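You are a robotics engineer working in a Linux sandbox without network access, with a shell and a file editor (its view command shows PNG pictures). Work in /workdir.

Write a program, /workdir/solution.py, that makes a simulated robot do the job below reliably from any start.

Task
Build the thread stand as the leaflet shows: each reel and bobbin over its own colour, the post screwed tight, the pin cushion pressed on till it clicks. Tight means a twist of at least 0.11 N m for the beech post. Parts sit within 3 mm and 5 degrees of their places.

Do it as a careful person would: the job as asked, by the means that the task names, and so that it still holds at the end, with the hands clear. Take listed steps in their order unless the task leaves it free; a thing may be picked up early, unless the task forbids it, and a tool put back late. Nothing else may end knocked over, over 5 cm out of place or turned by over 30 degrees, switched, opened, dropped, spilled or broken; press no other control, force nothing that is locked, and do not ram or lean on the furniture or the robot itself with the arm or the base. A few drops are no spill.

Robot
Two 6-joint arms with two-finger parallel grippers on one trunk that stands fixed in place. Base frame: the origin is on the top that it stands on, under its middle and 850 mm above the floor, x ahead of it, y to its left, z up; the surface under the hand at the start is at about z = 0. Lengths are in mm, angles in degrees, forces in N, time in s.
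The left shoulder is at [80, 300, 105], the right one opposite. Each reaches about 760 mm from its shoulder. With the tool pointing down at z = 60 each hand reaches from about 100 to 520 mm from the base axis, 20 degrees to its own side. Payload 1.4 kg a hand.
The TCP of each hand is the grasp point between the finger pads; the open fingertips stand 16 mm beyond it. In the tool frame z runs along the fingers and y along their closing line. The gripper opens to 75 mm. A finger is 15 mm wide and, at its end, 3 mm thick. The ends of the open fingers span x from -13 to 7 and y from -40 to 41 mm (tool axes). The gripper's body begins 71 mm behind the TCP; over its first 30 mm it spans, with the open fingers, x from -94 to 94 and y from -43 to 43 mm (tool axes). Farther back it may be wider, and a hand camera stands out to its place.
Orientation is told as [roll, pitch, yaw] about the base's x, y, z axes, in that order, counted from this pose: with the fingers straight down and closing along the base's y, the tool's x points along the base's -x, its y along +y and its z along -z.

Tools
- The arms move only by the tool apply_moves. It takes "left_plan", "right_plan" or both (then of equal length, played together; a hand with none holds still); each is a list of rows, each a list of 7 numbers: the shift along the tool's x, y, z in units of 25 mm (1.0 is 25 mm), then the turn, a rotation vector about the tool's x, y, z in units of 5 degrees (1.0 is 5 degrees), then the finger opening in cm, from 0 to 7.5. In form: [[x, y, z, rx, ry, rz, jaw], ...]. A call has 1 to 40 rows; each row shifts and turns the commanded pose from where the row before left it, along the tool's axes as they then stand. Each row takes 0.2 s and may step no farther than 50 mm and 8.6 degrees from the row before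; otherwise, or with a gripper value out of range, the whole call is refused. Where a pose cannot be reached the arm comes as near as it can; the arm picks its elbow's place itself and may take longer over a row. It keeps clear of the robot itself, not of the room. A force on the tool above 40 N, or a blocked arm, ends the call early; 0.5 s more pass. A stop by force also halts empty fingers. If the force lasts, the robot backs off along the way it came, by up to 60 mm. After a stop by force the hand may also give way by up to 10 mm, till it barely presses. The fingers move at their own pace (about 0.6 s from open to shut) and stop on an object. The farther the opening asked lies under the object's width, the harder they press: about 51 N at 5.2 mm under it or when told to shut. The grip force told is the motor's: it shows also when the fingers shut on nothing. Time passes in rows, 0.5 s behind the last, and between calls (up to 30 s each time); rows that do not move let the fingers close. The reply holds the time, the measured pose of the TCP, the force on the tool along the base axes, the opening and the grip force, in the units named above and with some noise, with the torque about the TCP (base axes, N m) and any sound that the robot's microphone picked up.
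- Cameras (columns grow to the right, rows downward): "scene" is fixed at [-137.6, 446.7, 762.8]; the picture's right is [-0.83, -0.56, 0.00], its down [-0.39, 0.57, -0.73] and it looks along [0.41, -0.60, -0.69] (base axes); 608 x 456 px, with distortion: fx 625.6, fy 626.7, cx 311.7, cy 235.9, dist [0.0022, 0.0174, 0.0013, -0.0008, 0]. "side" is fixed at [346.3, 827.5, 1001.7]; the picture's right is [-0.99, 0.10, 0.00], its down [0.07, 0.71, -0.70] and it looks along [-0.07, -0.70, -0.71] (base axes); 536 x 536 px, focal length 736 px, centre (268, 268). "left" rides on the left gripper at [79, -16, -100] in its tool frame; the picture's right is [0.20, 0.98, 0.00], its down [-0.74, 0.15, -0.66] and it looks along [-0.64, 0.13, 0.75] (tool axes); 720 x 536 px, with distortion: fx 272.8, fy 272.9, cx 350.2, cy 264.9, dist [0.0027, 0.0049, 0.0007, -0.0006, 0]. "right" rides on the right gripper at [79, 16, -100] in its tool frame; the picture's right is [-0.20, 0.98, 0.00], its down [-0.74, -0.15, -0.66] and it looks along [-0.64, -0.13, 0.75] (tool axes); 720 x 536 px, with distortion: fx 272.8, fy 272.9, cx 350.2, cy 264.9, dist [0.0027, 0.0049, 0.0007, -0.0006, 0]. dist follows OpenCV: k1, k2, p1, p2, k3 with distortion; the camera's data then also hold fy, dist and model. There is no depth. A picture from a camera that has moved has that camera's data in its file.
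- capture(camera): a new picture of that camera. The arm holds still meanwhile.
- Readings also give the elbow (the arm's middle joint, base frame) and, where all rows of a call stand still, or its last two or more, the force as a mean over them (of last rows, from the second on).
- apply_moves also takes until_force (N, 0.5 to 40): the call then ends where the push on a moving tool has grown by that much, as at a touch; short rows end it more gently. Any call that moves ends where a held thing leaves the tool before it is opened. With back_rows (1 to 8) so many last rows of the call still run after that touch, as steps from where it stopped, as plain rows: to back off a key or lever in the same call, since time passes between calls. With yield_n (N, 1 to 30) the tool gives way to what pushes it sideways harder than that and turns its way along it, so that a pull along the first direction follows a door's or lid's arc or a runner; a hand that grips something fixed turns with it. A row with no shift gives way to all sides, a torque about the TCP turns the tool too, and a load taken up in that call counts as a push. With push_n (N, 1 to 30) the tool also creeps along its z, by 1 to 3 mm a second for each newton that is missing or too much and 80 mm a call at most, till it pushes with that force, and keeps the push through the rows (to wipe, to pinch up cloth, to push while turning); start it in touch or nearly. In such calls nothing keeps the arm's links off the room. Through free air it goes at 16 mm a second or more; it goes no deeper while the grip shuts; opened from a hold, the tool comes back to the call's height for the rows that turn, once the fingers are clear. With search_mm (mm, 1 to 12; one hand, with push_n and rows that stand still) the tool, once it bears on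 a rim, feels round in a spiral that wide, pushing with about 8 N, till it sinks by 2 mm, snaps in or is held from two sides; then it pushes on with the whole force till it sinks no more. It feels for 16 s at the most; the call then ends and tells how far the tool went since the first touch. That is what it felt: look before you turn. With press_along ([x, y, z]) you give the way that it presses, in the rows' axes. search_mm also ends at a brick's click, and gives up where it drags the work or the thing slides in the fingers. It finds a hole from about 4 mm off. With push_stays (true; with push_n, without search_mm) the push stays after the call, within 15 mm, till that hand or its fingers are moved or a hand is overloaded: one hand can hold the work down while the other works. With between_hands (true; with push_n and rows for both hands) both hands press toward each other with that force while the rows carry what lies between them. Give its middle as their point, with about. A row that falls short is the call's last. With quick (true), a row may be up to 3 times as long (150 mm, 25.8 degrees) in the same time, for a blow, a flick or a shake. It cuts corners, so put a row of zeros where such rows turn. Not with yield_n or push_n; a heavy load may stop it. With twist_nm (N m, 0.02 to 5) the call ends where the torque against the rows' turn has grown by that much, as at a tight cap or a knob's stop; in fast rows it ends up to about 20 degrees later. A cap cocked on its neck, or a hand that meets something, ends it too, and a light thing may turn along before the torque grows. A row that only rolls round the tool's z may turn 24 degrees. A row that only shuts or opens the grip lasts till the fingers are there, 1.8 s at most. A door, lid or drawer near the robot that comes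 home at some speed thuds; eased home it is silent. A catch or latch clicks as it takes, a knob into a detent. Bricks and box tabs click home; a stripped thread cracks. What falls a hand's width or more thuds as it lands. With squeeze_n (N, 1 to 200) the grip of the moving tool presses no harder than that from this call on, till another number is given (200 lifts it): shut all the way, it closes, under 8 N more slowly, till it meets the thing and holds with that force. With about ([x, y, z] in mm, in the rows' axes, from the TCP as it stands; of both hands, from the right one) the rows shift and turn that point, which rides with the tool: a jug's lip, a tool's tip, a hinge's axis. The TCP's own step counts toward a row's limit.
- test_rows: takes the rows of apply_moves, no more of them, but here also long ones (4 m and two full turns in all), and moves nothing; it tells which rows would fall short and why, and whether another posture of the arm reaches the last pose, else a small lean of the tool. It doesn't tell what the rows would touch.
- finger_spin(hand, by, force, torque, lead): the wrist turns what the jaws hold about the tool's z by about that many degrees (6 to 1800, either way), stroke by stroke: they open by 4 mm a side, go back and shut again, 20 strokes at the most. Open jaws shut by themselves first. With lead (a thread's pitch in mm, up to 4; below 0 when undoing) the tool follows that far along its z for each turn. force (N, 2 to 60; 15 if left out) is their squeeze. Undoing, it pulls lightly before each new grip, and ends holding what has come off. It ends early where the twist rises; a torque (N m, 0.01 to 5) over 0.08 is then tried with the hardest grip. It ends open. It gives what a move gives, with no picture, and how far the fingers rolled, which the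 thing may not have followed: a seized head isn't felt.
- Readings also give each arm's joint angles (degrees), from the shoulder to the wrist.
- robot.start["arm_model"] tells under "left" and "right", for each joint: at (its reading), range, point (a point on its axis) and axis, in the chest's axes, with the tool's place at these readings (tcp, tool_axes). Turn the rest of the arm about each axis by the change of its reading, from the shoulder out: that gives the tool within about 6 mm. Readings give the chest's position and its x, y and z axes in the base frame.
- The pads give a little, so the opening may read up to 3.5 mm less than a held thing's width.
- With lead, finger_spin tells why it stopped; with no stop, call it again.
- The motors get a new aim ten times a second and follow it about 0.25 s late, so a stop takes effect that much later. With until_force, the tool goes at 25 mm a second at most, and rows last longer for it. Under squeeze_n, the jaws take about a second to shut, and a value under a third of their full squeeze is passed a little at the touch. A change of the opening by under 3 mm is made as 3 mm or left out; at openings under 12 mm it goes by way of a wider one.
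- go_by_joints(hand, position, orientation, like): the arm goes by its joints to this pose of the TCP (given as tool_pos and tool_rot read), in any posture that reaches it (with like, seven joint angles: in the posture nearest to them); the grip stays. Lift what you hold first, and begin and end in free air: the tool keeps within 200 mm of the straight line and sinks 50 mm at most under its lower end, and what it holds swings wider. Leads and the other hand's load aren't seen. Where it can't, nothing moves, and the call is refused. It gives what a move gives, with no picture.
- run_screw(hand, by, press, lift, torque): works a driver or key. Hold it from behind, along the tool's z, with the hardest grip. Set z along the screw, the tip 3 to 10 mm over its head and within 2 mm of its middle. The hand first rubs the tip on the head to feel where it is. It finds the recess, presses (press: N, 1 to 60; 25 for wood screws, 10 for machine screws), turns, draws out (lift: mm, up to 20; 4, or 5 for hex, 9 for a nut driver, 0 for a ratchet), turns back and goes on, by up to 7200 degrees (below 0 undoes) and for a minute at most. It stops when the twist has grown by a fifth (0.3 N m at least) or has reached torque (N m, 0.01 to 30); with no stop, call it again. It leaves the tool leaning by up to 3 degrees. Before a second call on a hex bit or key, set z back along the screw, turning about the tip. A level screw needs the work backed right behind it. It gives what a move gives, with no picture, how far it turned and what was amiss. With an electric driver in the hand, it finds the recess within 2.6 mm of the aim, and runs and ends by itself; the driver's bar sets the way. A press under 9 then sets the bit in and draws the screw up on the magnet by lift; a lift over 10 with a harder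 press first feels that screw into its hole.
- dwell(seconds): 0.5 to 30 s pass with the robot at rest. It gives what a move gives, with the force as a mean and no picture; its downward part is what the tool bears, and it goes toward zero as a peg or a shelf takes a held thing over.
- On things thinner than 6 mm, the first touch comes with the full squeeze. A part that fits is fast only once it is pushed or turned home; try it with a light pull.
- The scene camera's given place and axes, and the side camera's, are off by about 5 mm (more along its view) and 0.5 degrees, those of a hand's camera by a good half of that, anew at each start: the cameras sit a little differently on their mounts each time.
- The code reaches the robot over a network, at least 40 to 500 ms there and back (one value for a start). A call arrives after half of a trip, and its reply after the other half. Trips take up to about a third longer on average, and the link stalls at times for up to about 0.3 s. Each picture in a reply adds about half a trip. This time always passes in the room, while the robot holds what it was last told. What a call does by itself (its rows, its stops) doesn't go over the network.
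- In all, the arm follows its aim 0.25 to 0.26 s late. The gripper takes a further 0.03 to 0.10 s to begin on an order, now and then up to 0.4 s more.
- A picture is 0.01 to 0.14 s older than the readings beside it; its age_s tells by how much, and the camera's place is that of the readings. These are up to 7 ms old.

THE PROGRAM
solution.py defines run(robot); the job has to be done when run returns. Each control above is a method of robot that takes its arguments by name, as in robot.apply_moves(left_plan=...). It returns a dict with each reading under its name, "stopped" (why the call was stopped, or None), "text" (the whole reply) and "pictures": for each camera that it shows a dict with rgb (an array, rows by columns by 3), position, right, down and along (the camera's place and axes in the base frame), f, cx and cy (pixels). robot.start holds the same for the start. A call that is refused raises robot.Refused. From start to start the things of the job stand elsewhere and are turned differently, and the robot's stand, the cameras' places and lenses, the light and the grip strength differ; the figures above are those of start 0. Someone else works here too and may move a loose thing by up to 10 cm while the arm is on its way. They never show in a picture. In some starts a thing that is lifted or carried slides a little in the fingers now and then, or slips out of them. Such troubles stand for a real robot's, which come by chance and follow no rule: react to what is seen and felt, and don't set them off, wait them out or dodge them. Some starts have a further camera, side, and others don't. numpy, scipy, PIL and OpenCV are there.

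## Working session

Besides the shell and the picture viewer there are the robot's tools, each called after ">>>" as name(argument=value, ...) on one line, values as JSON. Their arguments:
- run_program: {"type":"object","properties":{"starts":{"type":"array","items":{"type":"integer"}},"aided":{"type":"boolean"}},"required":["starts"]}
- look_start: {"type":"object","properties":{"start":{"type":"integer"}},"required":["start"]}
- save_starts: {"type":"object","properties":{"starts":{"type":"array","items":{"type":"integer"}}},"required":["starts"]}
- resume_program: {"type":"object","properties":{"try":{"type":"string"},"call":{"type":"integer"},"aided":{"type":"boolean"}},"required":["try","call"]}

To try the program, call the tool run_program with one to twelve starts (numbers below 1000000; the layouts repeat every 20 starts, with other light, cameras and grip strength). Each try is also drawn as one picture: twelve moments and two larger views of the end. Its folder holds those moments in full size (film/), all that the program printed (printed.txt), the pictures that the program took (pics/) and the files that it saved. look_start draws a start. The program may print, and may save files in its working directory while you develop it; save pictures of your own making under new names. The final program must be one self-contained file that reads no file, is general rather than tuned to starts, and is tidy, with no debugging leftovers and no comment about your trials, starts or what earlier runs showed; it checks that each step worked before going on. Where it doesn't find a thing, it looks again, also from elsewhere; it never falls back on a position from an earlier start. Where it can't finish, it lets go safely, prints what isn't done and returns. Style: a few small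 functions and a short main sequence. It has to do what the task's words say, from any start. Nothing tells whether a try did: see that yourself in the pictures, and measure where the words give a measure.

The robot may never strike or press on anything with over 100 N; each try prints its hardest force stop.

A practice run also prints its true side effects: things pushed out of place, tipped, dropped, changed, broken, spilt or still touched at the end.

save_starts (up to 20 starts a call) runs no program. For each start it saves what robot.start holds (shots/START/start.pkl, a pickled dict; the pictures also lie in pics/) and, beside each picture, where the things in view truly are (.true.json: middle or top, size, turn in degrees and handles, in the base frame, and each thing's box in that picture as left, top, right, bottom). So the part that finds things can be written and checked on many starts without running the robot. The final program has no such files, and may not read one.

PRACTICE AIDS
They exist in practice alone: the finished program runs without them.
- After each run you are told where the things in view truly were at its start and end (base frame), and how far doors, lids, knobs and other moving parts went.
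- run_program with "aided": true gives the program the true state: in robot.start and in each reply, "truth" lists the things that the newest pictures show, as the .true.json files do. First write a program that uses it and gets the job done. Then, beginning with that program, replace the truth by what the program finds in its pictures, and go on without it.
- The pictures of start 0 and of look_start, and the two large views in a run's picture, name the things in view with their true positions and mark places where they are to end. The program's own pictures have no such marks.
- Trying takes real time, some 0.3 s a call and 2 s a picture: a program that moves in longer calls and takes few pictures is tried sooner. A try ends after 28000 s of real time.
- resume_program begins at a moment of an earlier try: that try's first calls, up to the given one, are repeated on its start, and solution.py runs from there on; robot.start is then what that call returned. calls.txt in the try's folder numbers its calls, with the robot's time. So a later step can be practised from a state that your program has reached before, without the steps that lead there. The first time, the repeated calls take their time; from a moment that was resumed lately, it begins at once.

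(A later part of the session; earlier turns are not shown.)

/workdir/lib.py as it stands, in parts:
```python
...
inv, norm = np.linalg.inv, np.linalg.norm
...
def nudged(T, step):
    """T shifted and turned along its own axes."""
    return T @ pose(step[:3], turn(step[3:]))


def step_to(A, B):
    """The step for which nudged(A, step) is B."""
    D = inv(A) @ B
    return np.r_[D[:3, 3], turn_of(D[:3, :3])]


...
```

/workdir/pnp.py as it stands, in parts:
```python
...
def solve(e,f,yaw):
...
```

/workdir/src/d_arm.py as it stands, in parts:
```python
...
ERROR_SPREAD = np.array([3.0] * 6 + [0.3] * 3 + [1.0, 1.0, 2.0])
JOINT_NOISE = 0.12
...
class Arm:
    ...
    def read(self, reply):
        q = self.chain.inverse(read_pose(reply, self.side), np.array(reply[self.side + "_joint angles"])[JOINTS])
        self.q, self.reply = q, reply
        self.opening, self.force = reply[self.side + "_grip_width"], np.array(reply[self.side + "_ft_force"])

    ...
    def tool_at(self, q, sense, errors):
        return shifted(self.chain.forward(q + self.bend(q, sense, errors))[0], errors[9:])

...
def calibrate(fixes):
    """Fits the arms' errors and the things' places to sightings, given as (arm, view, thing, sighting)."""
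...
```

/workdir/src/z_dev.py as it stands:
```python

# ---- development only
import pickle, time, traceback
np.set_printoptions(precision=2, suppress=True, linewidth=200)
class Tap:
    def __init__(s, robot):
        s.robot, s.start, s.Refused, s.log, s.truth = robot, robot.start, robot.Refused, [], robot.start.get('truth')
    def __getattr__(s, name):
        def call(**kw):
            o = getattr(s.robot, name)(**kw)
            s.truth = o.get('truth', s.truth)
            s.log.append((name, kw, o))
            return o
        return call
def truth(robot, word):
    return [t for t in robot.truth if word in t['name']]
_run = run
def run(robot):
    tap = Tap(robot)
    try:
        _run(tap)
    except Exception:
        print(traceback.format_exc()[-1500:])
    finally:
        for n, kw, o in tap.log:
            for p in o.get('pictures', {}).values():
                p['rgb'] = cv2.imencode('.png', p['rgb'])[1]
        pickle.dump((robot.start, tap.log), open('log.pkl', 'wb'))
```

```bash
cd /workdir && ls && cat mk.sh && wc -l src/*.py && cat src/a_geo.py src/b_shapes.py
```

```text
arm0.py
e1.py
fing.pkl
fing.py
kin.py
lib.py
mk.sh
mont.py
pics
pnp.pkl
pnp.py
runs
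shots
solution.py
src
start0
t.py
v
vis0.py
#!/bin/bash
# mk.sh main.py  -> dev solution.py ; lib.py for offline use
cd /workdir; cat src/[a-f]_*.py > lib.py; cat lib.py $1 src/z_dev.py > solution.py; python3 -m py_compile solution.py
   81 src/a_geo.py
  137 src/b_shapes.py
  217 src/c_vision.py
  196 src/d_arm.py
   28 src/z_dev.py
  659 total
"""Builds the thread stand: post, spindles, reels, bobbins, pin cushion.

Every part is a turned shape of known profile. The hand cameras fit these shapes to the edges in
their pictures; that calibrates the arms and guides each pick and each insertion.
Lengths are in mm, angles in degrees; a pose is a 4 x 4 matrix.
"""
import itertools
from collections import namedtuple

import cv2
import numpy as np
from scipy.optimize import least_squares
from scipy.spatial import ConvexHull

inv, norm = np.linalg.inv, np.linalg.norm
UP = np.array([0.0, 0.0, 1.0])


class Failed(Exception):
    """A step did not work."""


# ---------------------------------------------------------------- geometry

def turn(vector):
    """Rotation matrix of a rotation vector."""
    return cv2.Rodrigues(np.radians(np.asarray(vector, float)))[0]


def turn_of(R):
    """Rotation vector of a rotation matrix."""
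    v = np.array([R[2, 1] - R[1, 2], R[0, 2] - R[2, 0], R[1, 0] - R[0, 1]]) / 2
    return np.degrees(v * np.arctan2(norm(v), (np.trace(R) - 1) / 2) / max(norm(v), 1e-12))


def pose(place=(0, 0, 0), R=np.eye(3)):
    T = np.eye(4)
    T[:3, :3], T[:3, 3] = R, place
    return T


def carry(T, points):
    return np.asarray(points, float) @ T[:3, :3].T + T[:3, 3]


def nudged(T, step):
    """T shifted and turned along its own axes."""
    return T @ pose(step[:3], turn(step[3:]))


def step_to(A, B):
    """The step for which nudged(A, step) is B."""
    D = inv(A) @ B
    return np.r_[D[:3, 3], turn_of(D[:3, :3])]


def shifted(T, shift):
    return pose(T[:3, 3] + shift, T[:3, :3])


def raised(T, height):
    return shifted(T, UP * height)


def lean_of(T):
    return np.degrees(np.arccos(np.clip(T[2, 2], -1, 1)))


def bearing(v):
    return np.degrees(np.arctan2(v[1], v[0]))


def circle(n):
    a = np.arange(n) * 2 * np.pi / n
    return np.c_[np.cos(a), np.sin(a), np.zeros(n)]


def hand_axes(yaw, tilt):
    """Fingers down, closing level; tilt swings the fingertips forward."""
    return turn([0, 0, yaw]) @ turn([0, -tilt, 0]) @ np.diag([-1.0, 1.0, -1.0])


# ---------------------------------------------------------------- the parts

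# Profiles as (radius, height, surface up to the next point); "own" is the part's colour.
PROFILES = {
    "reel": [(4, 0, "wood"), (15.5, 0, "wood"), (15.5, 2, "own"), (15.3, 2.1, "own"), (15.3, 39.9, "own"),
             (15.5, 40, "wood"), (15.5, 42, "wood"), (4, 42, None)],
    "bobbin": [(3.7, 0, "own"), (10.5, 0, "own"), (10.5, 12, "own"), (3.7, 12, None)],
    "spindle": [(0, 0, "own"), (3, 0, "own"), (3, 18, "own"), (7.5, 18, "own"), (7.5, 23, "own"),
                (2.7, 23, "own"), (2.7, 85, "own"), (1, 89, "own"), (0, 89, None)],
    "post": [(0, 0, "own"), (13.5, 0, "own"), (13.5, 20, "own"), (9, 28, "own"), (9, 55, "own"),
             (13.5, 63, "own"), (13.5, 95, "own"), (5, 95, "own"), (5, 107, "own"), (0, 107, None)],
    "cushion": [(0, 0, "wood"), (22, 0, "wood"), (22, 12, "own"), (23.5, 18, "own"), (21, 27, "own"),
                (13, 33.5, "own"), (0, 36, None)],
    "ring": [(8, 0, None), (22.5, 0, None), (22.5, 0.01, "own"), (8, 0.01, None)],
}
# Hue range and least saturation of each surface.
COLOURS = {"red": (-20, 12, 0.3), "yellow": (39, 62, 0.5), "green": (80, 170, 0.2), "blue": (195, 240, 0.2),
           "purple": (250, 305, 0.25), "brass": (30, 56, 0.62), "wood": (18, 42, 0.25)}
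RINGS = {"green": (48, -48), "blue": (-48, -48), "yellow": (48, 48), "red": (-48, 48)}
FOOT_TOP = 24.0
TRAY_FLOOR = 4.0
RACK_FLOOR = 8.0

# A finger's outline as its camera sees it, from the back of the finger round the tip (tool frame).
FINGER_OUTLINE = np.array([[6.2, 23.7, -50], [6.2, 7.5, -11], [6.2, 2.7, 16], [6.2, 0, 16], [-6.6, 0, 16],
                           [-41.5, 1.4, -25]])


class Block:
    """A convex solid."""

    def __init__(self, corners):
        self.faces = ConvexHull(corners).equations

    def distance(self, points):
        return (points @ self.faces[:, :3].T + self.faces[:, 3]).max(-1)


def box(xs, ys, zs):
    return Block(list(itertools.product(xs, ys, zs)))


FINGER = [Block([[6.2, 0, 16], [6.2, 2.7, 16], [-6.6, 0, 16], [-6.6, 2.7, 16], [6.2, 7.5, -11], [6.2, 0, -11],
                 [-29.5, 0, -11], [-29.5, 5, -11]]),
          Block([[6.2, 7.5, -11], [6.2, 0, -11], [-29.5, 0, -11], [-29.5, 5, -11], [14, 32, -66], [14, 0, -66],
                 [-70, 0, -66], [-70, 22, -66]])]
FINGER_BASE = box((-90, 16), (-45, 32), (-80, -60))
BODY = box((-90, 20), (-45, 45), (-200, -71))


class Gripper:
    """The gripper as a solid."""

    def __init__(self, T, opening):
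        self.pose, self.opening = T, opening

    def distance(self, points):
        p = carry(inv(self.pose), points)
        q = p.copy()
        q[..., 1] = np.abs(p[..., 1]) - self.opening / 2
        return np.min([b.distance(q) for b in FINGER + [FINGER_BASE]] + [BODY.distance(p)], 0)


class Part:
    """A turned part; its pose has the origin under its middle and z along its axis."""

    def __init__(self, kind, colour, T=None):
        self.kind, self.colour, self.pose = kind, colour, T
        self.name = f"{colour} {kind}"
        self.profile = np.array([p[:2] for p in PROFILES[kind]], float)
        self.surfaces = [colour if p[2] == "own" else p[2] for p in PROFILES[kind]]
        self.radius, self.height = self.profile.max(0)

    def distance(self, points):
        """Roughly how far the points lie outside of the part."""
        p = carry(inv(self.pose), points)
        r, z = self.profile[1:-1].T
        side = np.hypot(p[..., 0], p[..., 1]) - np.interp(p[..., 2], z + np.arange(len(z)) * 1e-6, r)
        return np.maximum(side, np.abs(p[..., 2] - self.height / 2) - self.height / 2)

    def outline(self, eye):
        """Contours seen from eye, as points, points a little outward of them, tangents and surfaces."""
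        eye = carry(inv(self.pose), eye)
        along = np.roll(self.profile, -1, 0) - self.profile
        along /= np.maximum(norm(along, axis=1, keepdims=True), 1e-9)
        rows = []
        for i, (r, z) in enumerate(self.profile):
            u = circle(int(16 + 2 * r))
            points = r * u + z * UP
            facing = [((eye - points) * (along[j, 1] * u - along[j, 0] * UP)).sum(1) > 0 for j in (i - 1, i)]
            convex = along[i - 1, 0] * along[i, 1] - along[i - 1, 1] * along[i, 0] > 0
            unlike = self.surfaces[i - 1] != self.surfaces[i]
            for j, side, sign in ((i - 1, 0, 1), (i, 1, -1)):
                seen = facing[side] & np.where(facing[1 - side], unlike, convex)
                outward = sign * (along[j, 0] * u + along[j, 1] * UP)
                if r > 0 and self.surfaces[j]:
                    rows += [(p, o, np.cross(UP, p), self.surfaces[j]) for p, o in zip(points[seen], outward[seen])]
            if self.surfaces[i] and abs(along[i, 1]) > 0.05:
                rows += self.flanks(i, along[i], eye)
        return rows

    def flanks(self, i, along, eye):
        """The two lines on which the eye's rays graze the cone from profile point i to the next."""
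        start, end = self.profile[i:i + 2]
        cosine = (start[0] + along[0] / along[1] * (eye[2] - start[1])) / max(norm(eye[:2]), 1e-6)
        count = int(norm(end - start) / 2.5)
        if abs(cosine) > 0.95 or count < 1:
            return []
        rows = []
        for sign in (-1, 1):
            u = turn([0, 0, bearing(eye) + sign * np.degrees(np.arccos(cosine))])[:, 0]
            for r, z in start + np.outer((np.arange(count) + 0.5) / count, end - start):
                rows.append((r * u + z * UP, along[1] * u - along[0] * UP, along[0] * u + along[1] * UP,
                             self.surfaces[i]))
        return rows


class Foot:
    """The stone foot; its pose has the origin in the middle of its top."""
    kind = name = "foot"
    height = 0.0
    block = box((-78, 78), (-78, 78), (-FOOT_TOP, -0.5))

    def __init__(self, T=None):
        self.pose = T

    def seat(self, colour=None, height=0.0):
        return self.pose @ pose([*RINGS.get(colour, (0, 0)), height])

    def distance(self, points):
        return self.block.distance(carry(inv(self.pose), points))

    def outline(self, eye):
        return [(np.r_[place, 0] + r * u, sign * u, np.cross(UP, u), colour) for colour, place in RINGS.items()
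                for r, sign in ((22.5, 1), (8.03, -1)) for u in circle(int(12 + 2 * r))]
```

```bash
cd /workdir && cat src/c_vision.py src/d_arm.py src/z_dev.py t.py
```

```text
# ---------------------------------------------------------------- seeing

Outline = namedtuple("Outline", "points pixels normals surfaces")
Sighting = namedtuple("Sighting", "pose weight score count")
NOT_SEEN = Sighting(None, None, 0.0, 0)


class View:
    """One picture, with the pose of its camera and the gripper that stands in it."""

    def __init__(self, picture, T, gripper=None):
        self.pose, self.gripper = T, gripper
        self.rgb = picture["rgb"].astype(np.float32)
        self.focal = np.array([picture["f"], picture.get("fy", picture["f"])])
        self.centre = np.array([picture["cx"], picture["cy"]])
        self.dist = np.array(picture.get("dist", np.zeros(5)), float)
        smooth = cv2.GaussianBlur(self.rgb, (0, 0), 0.7)
        hue, saturation, value = cv2.split(cv2.cvtColor(smooth / 255, cv2.COLOR_RGB2HSV))
        self.masks = {name: (((hue - low) % 360 < high - low) & (saturation > least) & (value > 0.12)).astype("f")
                      for name, (low, high, least) in COLOURS.items()}

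    def pixels(self, points, camera=None):
        p = carry(inv(self.pose if camera is None else camera), points)
        x, y = np.moveaxis(p[..., :2] / np.maximum(p[..., 2:], 1), -1, 0)
        k1, k2, p1, p2, k3 = self.dist
        r = x * x + y * y
        g = 1 + r * (k1 + r * (k2 + r * k3)) + 2 * p1 * y + 2 * p2 * x
        return np.stack([x * g + p2 * r, y * g + p1 * r], -1) * self.focal + self.centre

    def on_level(self, pixel, z):
        """The point at height z that a pixel shows."""
        flat = cv2.undistortPoints(((pixel - self.centre) / self.focal).reshape(1, 1, 2), np.eye(3), self.dist)
        ray = self.pose[:3, :3] @ np.r_[flat.ravel(), 1]
        return self.pose[:3, 3] + ray * (z - self.pose[2, 3]) / min(ray[2], -1e-3)

    def shows(self, pixels, margin=6):
        return ((pixels > margin) & (pixels < np.array(self.rgb.shape[1::-1]) - 1 - margin)).all(-1)

    def normals(self, points, tangents):
        """Pixels of the points, and unit normals there to the tangents."""
        pixels = self.pixels(points)
        t = self.pixels(points + 0.01 * tangents) - pixels
        return pixels, np.c_[t[:, 1], -t[:, 0]] / np.maximum(norm(t, axis=1, keepdims=True), 1e-9)

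    def outline(self, thing, others):
        """The part of a thing's outline that nothing hides."""
        eye = self.pose[:3, 3]
        points, outward, tangents, surfaces = map(np.array, zip(*thing.outline(eye)))
        R, world = thing.pose[:3, :3], carry(thing.pose, points)
        pixels, normals = self.normals(world, tangents @ R.T)
        normals *= np.sign((normals * (self.pixels(world + 0.01 * outward @ R.T) - pixels)).sum(1))[:, None]
        seen = self.shows(pixels)
        rays = world[:, None] + (eye - world)[:, None] * np.linspace(0.1, 0.9, 50)[:, None] ** 2
        for solid in {thing, self.gripper, *others} - {None}:
            seen[seen] = solid.distance(rays[seen]).min(1) > (-0.2 if solid is thing else 0.8)
        return Outline(points[seen], pixels[seen], normals[seen], surfaces[seen])

    def matches(self, outline, offsets):
        """Whether the outline's own colour lies at these pixel offsets from each of its points."""
        result = np.zeros(offsets.shape[:2])
        for name in set(outline.surfaces):
            own = outline.surfaces == name
            result[own] = sample(self.masks[name], outline.pixels[own, None] + offsets[own])
        return result


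def sample(image, pixels):
    pixels = pixels.astype(np.float32)
    return cv2.remap(image, pixels[..., 0], pixels[..., 1], cv2.INTER_LINEAR, borderMode=cv2.BORDER_REPLICATE)


def find_edges(view, pixels, normals, reach, merit):
    """How far along each normal the best edge lies, and how clear it is (0 to 1)."""
    steps = np.arange(-reach - 2, reach + 2.1, 0.5)
    lines = pixels[:, None] + steps[:, None] * normals[:, None]
    side = normals[:, None, ::-1] * [0.7, -0.7]
    colours = (sample(view.rgb, lines - side) + sample(view.rgb, lines) + sample(view.rgb, lines + side)) / 3
    jump = np.log(colours[:, 6:-2] + 25) - np.log(colours[:, 2:-6] + 25)
    quality = merit(jump, steps[4:-4])
    best = (quality * np.exp(-0.5 * (steps[4:-4] / reach) ** 2)).argmax(1)
    rows = np.arange(len(best))
    window = colours[rows[:, None], best[:, None] + np.arange(9)]
    contrast = window[:, 0] - window[:, -1]
    share = ((window - window[:, -1:]) * contrast[:, None]).sum(2) / ((contrast ** 2).sum(1)[:, None] + 1e-6)
    offsets = steps[best] + 0.5 * np.clip(share, -0.1, 1.1).sum(1) - 0.25
    return offsets, np.clip((quality[rows, best] - 0.06) / 0.2, 0, 1)


def colour_edges(view, outline, reach):
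    """Edges at which the outline's own colour ends."""
    def merit(jump, steps):
        grey = jump.mean(2)
        strength = np.hypot(0.6 * grey, 1.2 * norm(jump - grey[..., None], axis=2))
        inside = view.matches(outline, (steps[:, None] - 1.8) * outline.normals[:, None])
        outside = view.matches(outline, (steps[:, None] + 1.8) * outline.normals[:, None])
        return strength * (0.15 + 0.85 * inside) * (1 - 0.4 * outside)
    return find_edges(view, outline.pixels, outline.normals, reach, merit)


def fit_step(project, pixels, normals, offsets, clarity, step, spread, blur):
    """The step, of the given spread, that best lays projected points on the found edges."""
    edges = pixels + offsets[:, None] * normals

    def misses(x):
        return ((project(x) - edges) * normals).sum(1)
    for _ in range(6):
        miss = misses(step)
        slope = np.array([misses(step + 1e-3 * e) - miss for e in np.eye(6)]).T / 1e-3
        weights = clarity / (1 + (miss / blur) ** 2) ** 2 / (0.7 + blur) ** 2
        weight = slope.T @ (slope * weights[:, None])
        step = step - np.linalg.solve(weight + np.diag(spread ** -2), slope.T @ (weights * miss) + step / spread ** 2)
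    return step, weight, clarity * (np.abs(misses(step)) < 1.2)


def best_shift(view, outline, reach):
    """The shift in the picture that best lays the outline on a patch of its colours."""
    grid = np.array(list(itertools.product(np.arange(-reach, reach + 0.1, 1.5), repeat=2)))
    inside, outside = (view.matches(outline, grid + d * outline.normals[:, None]) for d in (-2.2, 2.2))
    return grid[((inside * (1.2 - outside)).mean(0) - 0.03 * (norm(grid, axis=1) / reach) ** 2).argmax()]


def sight(view, thing, spread, others=(), search=0):
    """Where the picture shows a thing that is thought to be at thing.pose, give or take spread."""
    guess, step, spread = thing.pose, np.zeros(6), np.array(spread, float)
    try:
        for reach, blur in ((search, 0), (4, 2.0), (2.5, 1.0), (1.5, 0.5)):
            if reach == 0:
                continue
            thing.pose = nudged(guess, step)
            outline = view.outline(thing, others)
            if len(outline.points) < 12:
                return NOT_SEEN
            if blur:
                offsets, clarity = colour_edges(view, outline, reach)
            else:
                offsets, clarity = outline.normals @ best_shift(view, outline, reach), np.ones(len(outline.points))
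            step, weight, hits = fit_step(lambda x: view.pixels(carry(nudged(guess, x), outline.points)),
                                          outline.pixels, outline.normals, offsets, clarity, step, spread,
                                          blur or reach)
        own = view.matches(outline, -2 * outline.normals[:, None])[:, 0]
        return Sighting(nudged(guess, step), weight, (np.minimum(2 * hits, 1) * own).mean(), len(hits))
    finally:
        thing.pose = guess


def find_mount(views, mount):
    """The camera's true pose on the gripper, from the outline of the open fingers."""
    counts = (14, 8, 1, 4, 14)
    line = np.vstack([a + np.outer(np.arange(1, n + 1) / (n + 1), b - a)
                      for a, b, n in zip(FINGER_OUTLINE, FINGER_OUTLINE[1:], counts)])
    runs = np.repeat(np.diff(FINGER_OUTLINE, axis=0), counts, 0)
    line[:, 1] += views[0].gripper.opening / 2
    points, tangents = np.vstack([line, line * [1, -1, 1]]), np.vstack([-runs, runs * [1, -1, 1]])
    view = views[0]
    view.pose, view.rgb = mount, np.max([v.rgb for v in views], 0)
    pixels, normals = view.normals(points, tangents)
    grid = np.array(list(itertools.product(range(-9, 10), range(-9, 10), range(-12, 13, 3)))) @ mount[:3, :3].T
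    grey = np.log(cv2.GaussianBlur(view.rgb.mean(2), (0, 0), 1.5) + 20)
    moved = view.pixels(points - grid[:, None])
    gain = np.clip(sample(grey, moved + 2.5 * normals) - sample(grey, moved - 2.5 * normals), -0.3, 0.5)
    step = np.r_[grid[gain.sum(1).argmax()] @ mount[:3, :3], 0, 0, 0]
    for reach in (5, 3, 2, 1.5):
        view.pose = nudged(mount, step)
        pixels, normals = view.normals(points, tangents)
        offsets, clarity = find_edges(view, pixels, normals, reach, lambda jump, _: 0.6 * jump.mean(2))
        step, _, hits = fit_step(lambda x: view.pixels(points, nudged(mount, x)), pixels, normals, offsets,
                                 clarity, step, np.array([9, 9, 9, 0.6, 0.6, 0.6]), reach / 3)
    if hits.mean() < 0.5:
        raise Failed("the hand camera does not show its fingers")
    return nudged(mount, step)


def patches(view, colour, z):
    """Places at height z behind the patches of a colour that lie in the arms' reach."""
    mask = cv2.morphologyEx(view.masks[colour].astype(np.uint8), cv2.MORPH_OPEN, np.ones((3, 3)))
    _, _, stats, centres = cv2.connectedComponentsWithStats(mask)
    places = [view.on_level(c, z) for s, c in zip(stats[1:], centres[1:]) if 30 < s[4] < 30000]
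    return [p for p in places if 60 < p[0] < 480 and abs(p[1]) < 650]


def candidates(view, kind, colour, floor, spread, others=()):
    """Sightings of upright parts of one kind and colour anywhere in the picture, the best first."""
    part, found = Part(kind, colour), []
    for place in patches(view, colour, floor + part.height / 2):
        part.pose = raised(pose(place), -part.height / 2)
        found.append(sight(view, part, spread, others, search=21))
    return sorted((s for s in found if s.score > 0.45), key=lambda s: -s.score)


def find_foot(view, spread, others=()):
    """Looks for the foot anywhere in the picture, by pairs of its rings."""
    rings = [(np.array(at), s.pose[:2, 3]) for colour, at in RINGS.items()
             for s in candidates(view, "ring", colour, FOOT_TOP, [40, 40, 4, 1, 1, 0.01], others)]
    best = NOT_SEEN
    for (a, seen_a), (b, seen_b) in itertools.combinations(rings, 2):
        if abs(norm(seen_a - seen_b) - norm(a - b)) < 0.15 * norm(a - b):
            R = turn([0, 0, bearing(seen_a - seen_b) - bearing(a - b)])
            foot = Foot(pose(np.r_[(seen_a + seen_b) / 2 - R[:2, :2] @ (a + b) / 2, FOOT_TOP], R))
            foot.pose = align_rings(view, foot, rings, spread)
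            seen = sight(view, foot, spread, others)
            best = max(best, seen, key=lambda s: s.score * s.count)
            if best.score > 0.75 and best.count > 150:
                break
    return best


def align_rings(view, foot, rings, spread):
    """The foot's pose that lays its rings on the ones that were seen near them."""
    near = [(np.r_[at, 0], view.pixels(np.r_[seen, FOOT_TOP])) for at, seen in rings
            if norm(carry(foot.pose, np.r_[at, 0])[:2] - seen) < 25]
    points, pixels = map(np.array, zip(*near))

    def misses(x):
        return np.r_[(view.pixels(carry(nudged(foot.pose, x), points)) - pixels).ravel(), x / spread]
    return nudged(foot.pose, least_squares(misses, np.zeros(6), diff_step=None, x_scale=1.0).x)


# ---------------------------------------------------------------- the arms

JOINTS = [0, 1, 3, 4, 5, 6]
FRICTION = np.array([0.3, 1.0, 0.9, 0.8, 0.75, 0.7])     # how far a joint trails its command
BACKLASH = np.array([0.2, 0.05, 0.02, 0.0, 0.03, 0.0])   # how far a link trails its motor
# Spread of what the readings miss: six joint offsets, sag of three joints per N m, shift of the arm's base.
ERROR_SPREAD = np.array([3.0] * 6 + [0.3] * 3 + [1.0, 1.0, 2.0])
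JOINT_NOISE = 0.12


def read_pose(reply, side):
    roll, pitch, yaw = reply[side + "_tool_rot"]
    return pose(reply[side + "_tool_pos"], turn([0, 0, yaw]) @ turn([0, pitch, 0]) @ turn([roll, 0, 0]) @ hand_axes(0, 0))


def squared(axes):
    """The rotation matrix nearest to three given axes."""
    u, _, v = np.linalg.svd(np.array(axes, float).T)
    return u @ v


class Chain:
    """An arm's kinematics."""

    def __init__(self, start, side):
        model, chest = start["arm_model"][side], np.array(start["chest position"])
        self.rest, self.limits = np.array(model["at"])[JOINTS], np.array(model["range"])[JOINTS]
        self.points, self.axes = np.array(model["point"])[JOINTS] + chest, np.array(model["axis"])[JOINTS]
        self.axes /= norm(self.axes, axis=1, keepdims=True)
        self.tool = pose(model["tcp"] + chest, squared(model["tool_axes"]))

    def forward(self, q):
        """The tool's pose, and the joints' points and axes."""
        T, points, axes = np.eye(4), [], []
        for point, axis, angle in zip(self.points, self.axes, q - self.rest):
            points.append(T[:3, :3] @ point + T[:3, 3])
            axes.append(T[:3, :3] @ axis)
            R = turn(axis * angle)
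            T = T @ pose(point - R @ point, R)
        return T @ self.tool, np.array(points), np.array(axes)

    def slopes(self, q):
        """The tool's pose, and its step for a degree of each joint."""
        T, points, axes = self.forward(q)
        return T, np.hstack([np.radians(np.cross(axes, T[:3, 3] - points)) @ T[:3, :3], axes @ T[:3, :3]]).T

    def inverse(self, goal, q):
        """Joint angles near q that reach the goal, or None."""
        for _ in range(25):
            T, slopes = self.slopes(q)
            miss = step_to(T, goal)
            if np.abs(miss).max() < 2e-3:
                return q
            change = np.linalg.solve(slopes.T @ slopes + 1e-3 * np.eye(6), slopes.T @ miss)
            q = q + change * min(1, 25 / np.abs(change).max())
        return None

    def loads(self, q):
        """Torque of the arm's weight about its three pitch joints."""
        T, points, axes = self.forward(q)
        masses = np.array([1.5, 1.0, 0.4, 0.9])[:, None] * 9.81e-3
        middles = np.array([points[1:3].mean(0), points[2:4].mean(0), points[4], carry(T, [0, 0, -110])])
        return np.array([np.cross(UP, (masses * (middles - points[j]))[j - 1:].sum(0)) @ axes[j] for j in (1, 2, 3)])


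class Arm:
    """One arm. Its poses are true ones: the readings, corrected by what its camera has taught."""

    def __init__(self, robot, side):
        self.robot, self.side, self.chain = robot, side, Chain(robot.start, side)
        self.base = self.chain.points[0, :2]
        self.errors, self.sense = np.zeros(len(ERROR_SPREAD)), np.zeros(6)
        self.q = self.chain.rest
        self.read(robot.start)
        self.command, self.jaw = self.q, self.opening
        picture = robot.start["pictures"][side]
        camera = pose(picture["position"], squared([picture[k] for k in ("right", "down", "along")]))
        self.mount = inv(read_pose(robot.start, side)) @ camera

    def read(self, reply):
        q = self.chain.inverse(read_pose(reply, self.side), np.array(reply[self.side + "_joint angles"])[JOINTS])
        self.q, self.reply = q, reply
        self.opening, self.force = reply[self.side + "_grip_width"], np.array(reply[self.side + "_ft_force"])

    def bend(self, q, sense, errors):
        return errors[:6] + np.r_[0, errors[6:9] * self.chain.loads(q), 0, 0] - BACKLASH * sense

    def tool_at(self, q, sense, errors):
        return shifted(self.chain.forward(q + self.bend(q, sense, errors))[0], errors[9:])

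    @property
    def tool(self):
        return self.tool_at(self.q, self.sense, self.errors)

    def joints_for(self, T, near=None, margin=1.5):
        """The readings at which the tool truly is at T; None if that is out of reach."""
        near = self.q if near is None else near
        q = self.chain.inverse(shifted(T, -self.errors[9:]), near + self.errors[:6])
        if q is None:
            return None
        q = q - self.bend(q - self.errors[:6], 0, self.errors)
        return q if ((q > self.chain.limits[:, 0] + margin) & (q < self.chain.limits[:, 1] - margin)).all() else None

    def play(self, commands, rest=1, **options):
        """Plays joint commands as rows."""
        rows, T = [], self.chain.forward(self.command)[0]
        for q in commands:
            goal = self.chain.forward(q)[0]
            step = step_to(T, goal)
            count = int(max(norm(step[:3]) / 45, norm(step[3:]) / 8)) + 1
            for left in range(count, 0, -1):
                step = step_to(T, goal) / left
                rows.append([*(step[:3] / 25).tolist(), *(step[3:] / 5).tolist(), self.jaw / 10])
                T = nudged(T, step)
            self.command = q
        rows += [[0.0] * 6 + [self.jaw / 10]] * rest
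        before = self.q
        for i in range(0, len(rows), 40):
            self.read(self.robot.apply_moves(**{self.side + "_plan": rows[i:i + 40]}, **options))
            if self.reply["stopped"]:
                break
        moved = np.clip((self.command - self.q) / 0.1, -1, 1)
        self.sense = np.where(np.abs(self.q - before) > 0.15, moved, self.sense)
        return self.reply

    def commands(self, goals, pace):
        """Joint commands for straight lines through the goals; each joint leads by its friction."""
        T, q, lead, result = self.tool, self.q, self.command - self.q, []
        for goal in goals:
            shift, swing = goal[:3, 3] - T[:3, 3], turn_of(T[:3, :3].T @ goal[:3, :3])
            count = int(max(norm(shift) / pace, norm(swing) / (pace / 5))) + 1
            for share in np.arange(1, count + 1) / count:
                there = self.joints_for(pose(T[:3, 3] + share * shift, T[:3, :3] @ turn(share * swing)), q, 0.8)
                if there is None:
                    raise Failed(f"the {self.side} arm does not reach {goal[:3, 3].round()}")
                push = np.clip((there - q) / 0.1, -1, 1)
                lead = push * (FRICTION + BACKLASH) + (1 - np.abs(push)) * np.clip(lead, -FRICTION, FRICTION)
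                q = there
                result.append(q + lead)
            T = goal
        return result

    def move(self, *goals, pace=30.0, **options):
        return self.play(self.commands(goals, pace), **options)

    def set_jaw(self, opening, **options):
        self.jaw = float(opening)
        self.play([], rest=2, **options)
        return self.opening

    def look(self):
        picture = self.robot.capture(camera=self.side)["pictures"][self.side]
        T = self.tool
        view = View(picture, T @ self.mount, Gripper(T, self.opening))
        view.joints = (self.q, self.sense)
        return view

    def facing(self, place, tilt, swing=0.0):
        """A tool pose at a place, facing away from the arm's base but for swing."""
        return pose(place, hand_axes(bearing(np.asarray(place)[:2] - self.base) + swing, tilt))


def calibrate(fixes):
    """Fits the arms' errors and the things' places to sightings, given as (arm, view, thing, sighting)."""
    arms, things = (list(dict.fromkeys(fix[i] for fix in fixes)) for i in (0, 2))
    size = len(ERROR_SPREAD)
    terms = []
    for arm, view, thing, seen in fixes:
        relative = inv(view.pose) @ seen.pose

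        def miss_at(q, T, errors, arm=arm, view=view, relative=relative):
            return step_to(arm.tool_at(q, view.joints[1], errors) @ arm.mount @ relative, T)
        q = view.joints[0]
        noise = np.array([miss_at(q + JOINT_NOISE * e, seen.pose, arm.errors) - miss_at(q, seen.pose, arm.errors)
                          for e in np.eye(6)])
        spread = inv(seen.weight + 1e-6 * np.eye(6)) + noise.T @ noise
        if thing.kind != "foot":
            ray = 0.01 * (inv(seen.pose) @ view.pose)[:3, 3]
            spread[:3, :3] += np.outer(ray, ray)
        terms.append((arms.index(arm), things.index(thing), q, miss_at, np.linalg.cholesky(inv(spread)).T))

    def placed(x):
        return [nudged(t.pose, np.r_[p[:2], 0, 0, 0, p[2]]) for t, p in zip(things, x[size * len(arms):].reshape(-1, 3))]

    def misses(x):
        errors, poses = x[:size * len(arms)].reshape(-1, size), placed(x)
        return np.concatenate([root @ miss_at(q, poses[t], errors[a]) for a, t, q, miss_at, root in terms]
                              + [(errors / ERROR_SPREAD).ravel(), x[size * len(arms):] / 50])
    x = np.r_[np.concatenate([arm.errors for arm in arms]), np.zeros(3 * len(things))]
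    x = least_squares(misses, x, loss="soft_l1", f_scale=2.0, max_nfev=8).x
    for thing, T in zip(things, placed(x)):
        thing.pose = T
    for i, arm in enumerate(arms):
        arm.errors = x[size * i:size * (i + 1)]


# ---- development only
import pickle, time, traceback
np.set_printoptions(precision=2, suppress=True, linewidth=200)
class Tap:
    def __init__(s, robot):
        s.robot, s.start, s.Refused, s.log, s.truth = robot, robot.start, robot.Refused, [], robot.start.get('truth')
    def __getattr__(s, name):
        def call(**kw):
            o = getattr(s.robot, name)(**kw)
            s.truth = o.get('truth', s.truth)
            s.log.append((name, kw, o))
            return o
        return call
def truth(robot, word):
    return [t for t in robot.truth if word in t['name']]
_run = run
def run(robot):
    tap = Tap(robot)
    try:
        _run(tap)
    except Exception:
        print(traceback.format_exc()[-1500:])
    finally:
        for n, kw, o in tap.log:
            for p in o.get('pictures', {}).values():
                p['rgb'] = cv2.imencode('.png', p['rgb'])[1]
        pickle.dump((robot.start, tap.log), open('log.pkl', 'wb'))
from lib import *
import pickle,time
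np.set_printoptions(precision=2,suppress=True,linewidth=200)
class Rb: pass
for s in (0,17,10):
    rb=Rb();rb.start=pickle.load(open(f'shots/{s}/start.pkl','rb'));L=pickle.load(open(f'runs/003_start{s}/log.pkl','rb'))
    foot=Foot();fixes=[];arms=[]
    for h in('right','left'):
        A=Arm(rb,h);arms.append(A);vs=[]
        E=[e for e in L if e['kind']=='cap' and e['c']==h and e['w']>70]
        m0=A.mount;t=time.time()
        A.mount=find_mount([View(e['o']['pictures'][h],None,Gripper(None,75)) for e in E[:3]],A.mount);print(h,A.mount[:3,3],turn_of(A.mount[:3,:3]@m0[:3,:3].T),time.time()-t)
        o=[]
        for e in E:
            A.q=e['q'];A.sense=np.clip((e['qc']-e['q'])/.1,-1,1);T=A.tool;v=View(e['o']['pictures'][h],T@A.mount,Gripper(T,75));v.joints=(A.q,A.sense)
            t=time.time();sn=find_foot(v,np.array([20,20,15,4,4,4.]));o.append((round(float(sn.score),2),sn.count))
            if sn.score>.6 and sn.count>120:
                fixes.append((A,v,foot,sn))
                if foot.pose is None: foot.pose=pose([*sn.pose[:2,3],FOOT_TOP],turn([0,0,bearing(sn.pose[:2,0])]))
        print(o,time.time()-t)
    t=time.time();calibrate(fixes);print(s,foot.pose[:3,3],bearing(foot.pose[:2,0]),time.time()-t)
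    for A in arms: print(A.errors)
```

View /workdir/start0/pics/000_scene.png

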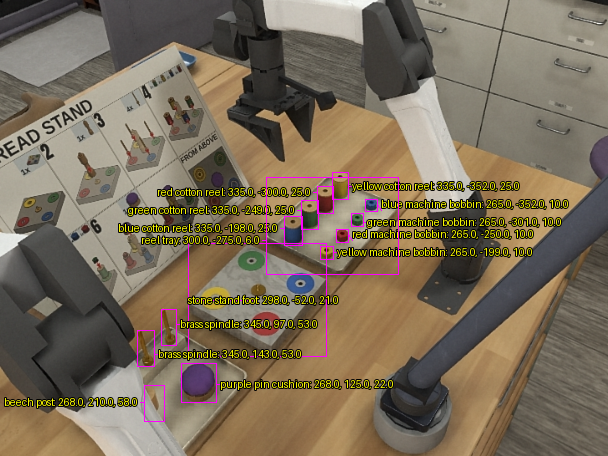

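View /workdir/start0/pics/000_side.png

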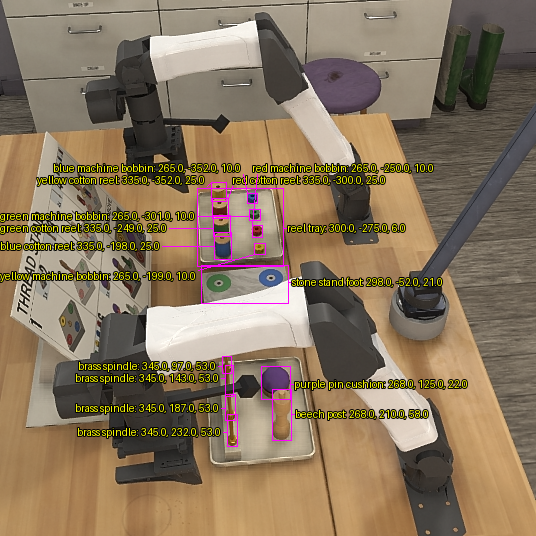

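```bash
cd /workdir && ls v runs runs/003_start17 runs/003_start17/pics | head -120; cat shots/17/*scene*.true.json | head -c 5000; ls shots/17
```

```text
runs:
002_start0
003_start0
003_start10
003_start17

runs/003_start17:
calls.txt
film
film.png
log.pkl
pics
printed.txt
solution.py

runs/003_start17/pics:
000_left.json
000_left.png
000_right.json
000_right.png
000_scene.json
000_scene.png
000_side.json
000_side.png
037_right.json
037_right.png
039_right.json
039_right.png
042_right.json
042_right.png
044_right.json
044_right.png
046_right.json
046_right.png
049_right.json
049_right.png
051_right.json
051_right.png
054_right.json
054_right.png
055_scene.json
055_scene.png
056_side.json
056_side.png
058_right.json
058_right.png
060_right.json
060_right.png
063_right.json
063_right.png
066_right.json
066_right.png
068_right.json
068_right.png
070_right.json
070_right.png
073_right.json
073_right.png
075_right.json
075_right.png
076_scene.json
076_scene.png
077_side.json
077_side.png
082_right.json
082_right.png
084_right.json
084_right.png
086_right.json
086_right.png
089_right.json
089_right.png
091_right.json
091_right.png
093_right.json
093_right.png
101_left.json
101_left.png
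103_left.json
103_left.png
106_left.json
106_left.png
108_left.json
108_left.png
110_left.json
110_left.png
113_left.json
113_left.png
115_left.json
115_left.png
117_left.json
117_left.png
118_scene.json
118_scene.png
119_side.json
119_side.png
121_left.json
121_left.png
123_left.json
123_left.png
126_left.json
126_left.png
128_left.json
128_left.png
130_left.json
130_left.png
133_left.json
133_left.png
135_left.json
135_left.png
137_left.json
137_left.png
138_scene.json
138_scene.png
139_side.json
139_side.png
143_left.json
143_left.png
146_left.json
146_left.png
pics
start.pklcat: 'shots/17/*scene*.true.json': No such file or directory
```

```bash
cd /workdir && python3 - <<'E'
import re
s=open('src/d_arm.py').read()
i=s.index('def calibrate(')
s=s[:i]+'''def calibrate(fixes):
    """Fits the arms' errors and the things' places to sightings, given as (arm, view, thing, sighting)."""
    arms, things = (list(dict.fromkeys(fix[i] for fix in fixes)) for i in (0, 2))
    size = len(ERROR_SPREAD)
    prior = np.r_[np.tile(ERROR_SPREAD, len(arms)), np.full(3 * len(things), 100.0)] ** -2.0
    for tolerance in (300, 100, 30, 10, 5, 4, 4):
        weight = np.diag(prior)
        pull = -prior * np.r_[np.concatenate([arm.errors for arm in arms]), np.zeros(3 * len(things))]
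        for arm, view, thing, seen in fixes:
            miss, by_errors, by_thing, trust = arm.disagreement(view, thing, seen)
            slope = np.zeros((6, len(prior)))
            a, t = size * arms.index(arm), size * len(arms) + 3 * things.index(thing)
            slope[:, a:a + size], slope[:, t:t + 3] = by_errors, by_thing
            trust = trust / (1 + miss @ trust @ miss / tolerance ** 2)
            weight += slope.T @ trust @ slope
            pull -= slope.T @ trust @ miss
        change = np.linalg.solve(weight, pull)
        for arm, step in zip(arms, change[:size * len(arms)].reshape(-1, size)):
            arm.errors = arm.errors + step
        for thing, (x, y, yaw) in zip(things, change[size * len(arms):].reshape(-1, 3)):
            thing.pose = nudged(thing.pose, [x, y, 0, 0, 0, yaw])
'''
s=s.replace('''    def facing(self''','''    def disagreement(self, view, thing, seen):
        """The step from a sighting to the thing's pose, its slopes by the errors and by that pose, and its weight."""
        q, sense = view.joints
        relative = self.mount @ inv(view.pose) @ seen.pose

        def miss_at(errors, step=np.zeros(6)):
            return step_to(self.tool_at(q, sense, errors) @ relative, nudged(thing.pose, step))
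        miss = miss_at(self.errors)
        by_errors = np.array([miss_at(self.errors + 0.01 * e) - miss for e in np.eye(len(self.errors))]).T / 0.01
        by_thing = np.array([miss_at(self.errors, 0.01 * e) - miss for e in np.eye(6)[[0, 1, 5]]]).T / 0.01
        spread = inv(seen.weight + 1e-6 * np.eye(6)) + JOINT_NOISE ** 2 * by_errors[:, :6] @ by_errors[:, :6].T
        if thing.kind != "foot":
            ray = 0.01 * (inv(seen.pose) @ view.pose)[:3, 3]
            spread[:3, :3] += np.outer(ray, ray)
        return miss, by_errors, by_thing, inv(spread)

    def facing(self''')
open('src/d_arm.py','w').write(s)
E
cat src/[a-f]_*.py > lib.py; python3 t.py
```

```text
right [ 81.26  17.38 -98.72] [-0.17  0.35  0.01] 0.16505885124206543
[(1.0, 276), (0.0, 0), (1.0, 340), (1.0, 340), (1.0, 340), (0.0, 0), (1.0, 317), (1.0, 340), (0.0, 0), (0.0, 0), (1.0, 340), (1.0, 175), (1.0, 176), (1.0, 225), (1.0, 300), (0.55, 340), (1.0, 128)] 0.29948854446411133
left [  81.46  -17.87 -101.37] [-0.03  0.01  0.1 ] 0.18636631965637207
[(0.0, 0), (1.0, 243), (1.0, 331), (1.0, 324), (0.0, 0), (1.0, 301), (1.0, 325), (1.0, 340), (1.0, 328), (1.0, 340), (0.0, 0), (0.0, 0), (0.97, 340), (1.0, 288), (0.0, 0), (1.0, 340), (0.0, 0)] 0.002401590347290039
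0 [277.9  -55.24  24.  ] 1.379287890673377 0.8250765800476074
[-1.55 -1.36  1.23  4.12 -1.32 -0.12  0.09  0.18  0.35  0.03 -0.09 -0.21]
[ 1.02  0.22  0.55  2.88  1.27  0.56  0.03  0.14  0.27 -0.03  0.09 -0.66]
right [  78.32   18.13 -103.62] [-0.24 -0.18  0.1 ] 0.11417126655578613
[(1.0, 248), (1.0, 170), (1.0, 325), (1.0, 340), (1.0, 321), (1.0, 340), (1.0, 285), (1.0, 320), (1.0, 325), (1.0, 336), (1.0, 335), (1.0, 170), (1.0, 170), (1.0, 189), (1.0, 258), (1.0, 317), (0.0, 0)] 0.16161441802978516
left [  76.67  -16.57 -101.28] [-0.37  0.07  0.1 ] 0.11996245384216309
[(1.0, 255), (1.0, 173), (1.0, 300), (1.0, 294), (1.0, 180), (1.0, 280), (1.0, 320), (1.0, 340), (1.0, 302), (1.0, 340), (1.0, 274), (0.0, 0), (1.0, 333), (1.0, 255), (1.0, 255), (1.0, 340), (0.0, 0)] 0.0031142234802246094
17 [299.27 -51.96  24.  ] -0.6277372208613691 1.0085029602050781
[-0.91 -0.68  1.13  0.4  -0.93  1.33  0.08  0.02 -0.06  0.02 -0.48 -0.77]
[ 0.57 -0.26  0.25 -0.05  0.81  1.99  0.01 -0.03  0.1  -0.02  0.48 -3.21]
right [  80.44   19.57 -100.76] [-0.35  0.2   0.09] 0.10072588920593262
[(1.0, 255), (1.0, 170), (1.0, 331), (1.0, 340), (1.0, 207), (1.0, 314), (1.0, 340), (1.0, 266), (1.0, 326), (1.0, 320), (1.0, 323), (1.0, 340), (1.0, 170), (1.0, 170), (1.0, 170), (1.0, 234), (1.0, 77)] 0.2136549949645996
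left [ 77.69 -17.06 -96.81] [-0.26 -0.11  0.06] 0.10421895980834961
[(1.0, 336), (1.0, 300), (1.0, 340), (0.96, 269), (1.0, 340), (0.99, 255), (1.0, 248), (1.0, 340), (1.0, 157), (1.0, 322), (0.95, 275), (0.97, 178), (1.0, 340), (1.0, 298), (0.98, 241), (0.96, 207), (0.0, 0)] 0.003180980682373047
10 [ 308.99 -120.67   24.  ] -6.572597548043109 1.096465826034546
[-0.87 -0.59  0.14 -1.09  0.67  3.96  0.07  0.13  0.07  0.02  0.21 -0.82]
[ 1.07  0.44 -0.13 -2.38  1.44 -1.87  0.02  0.01  0.01 -0.02 -0.21 -1.04]
```

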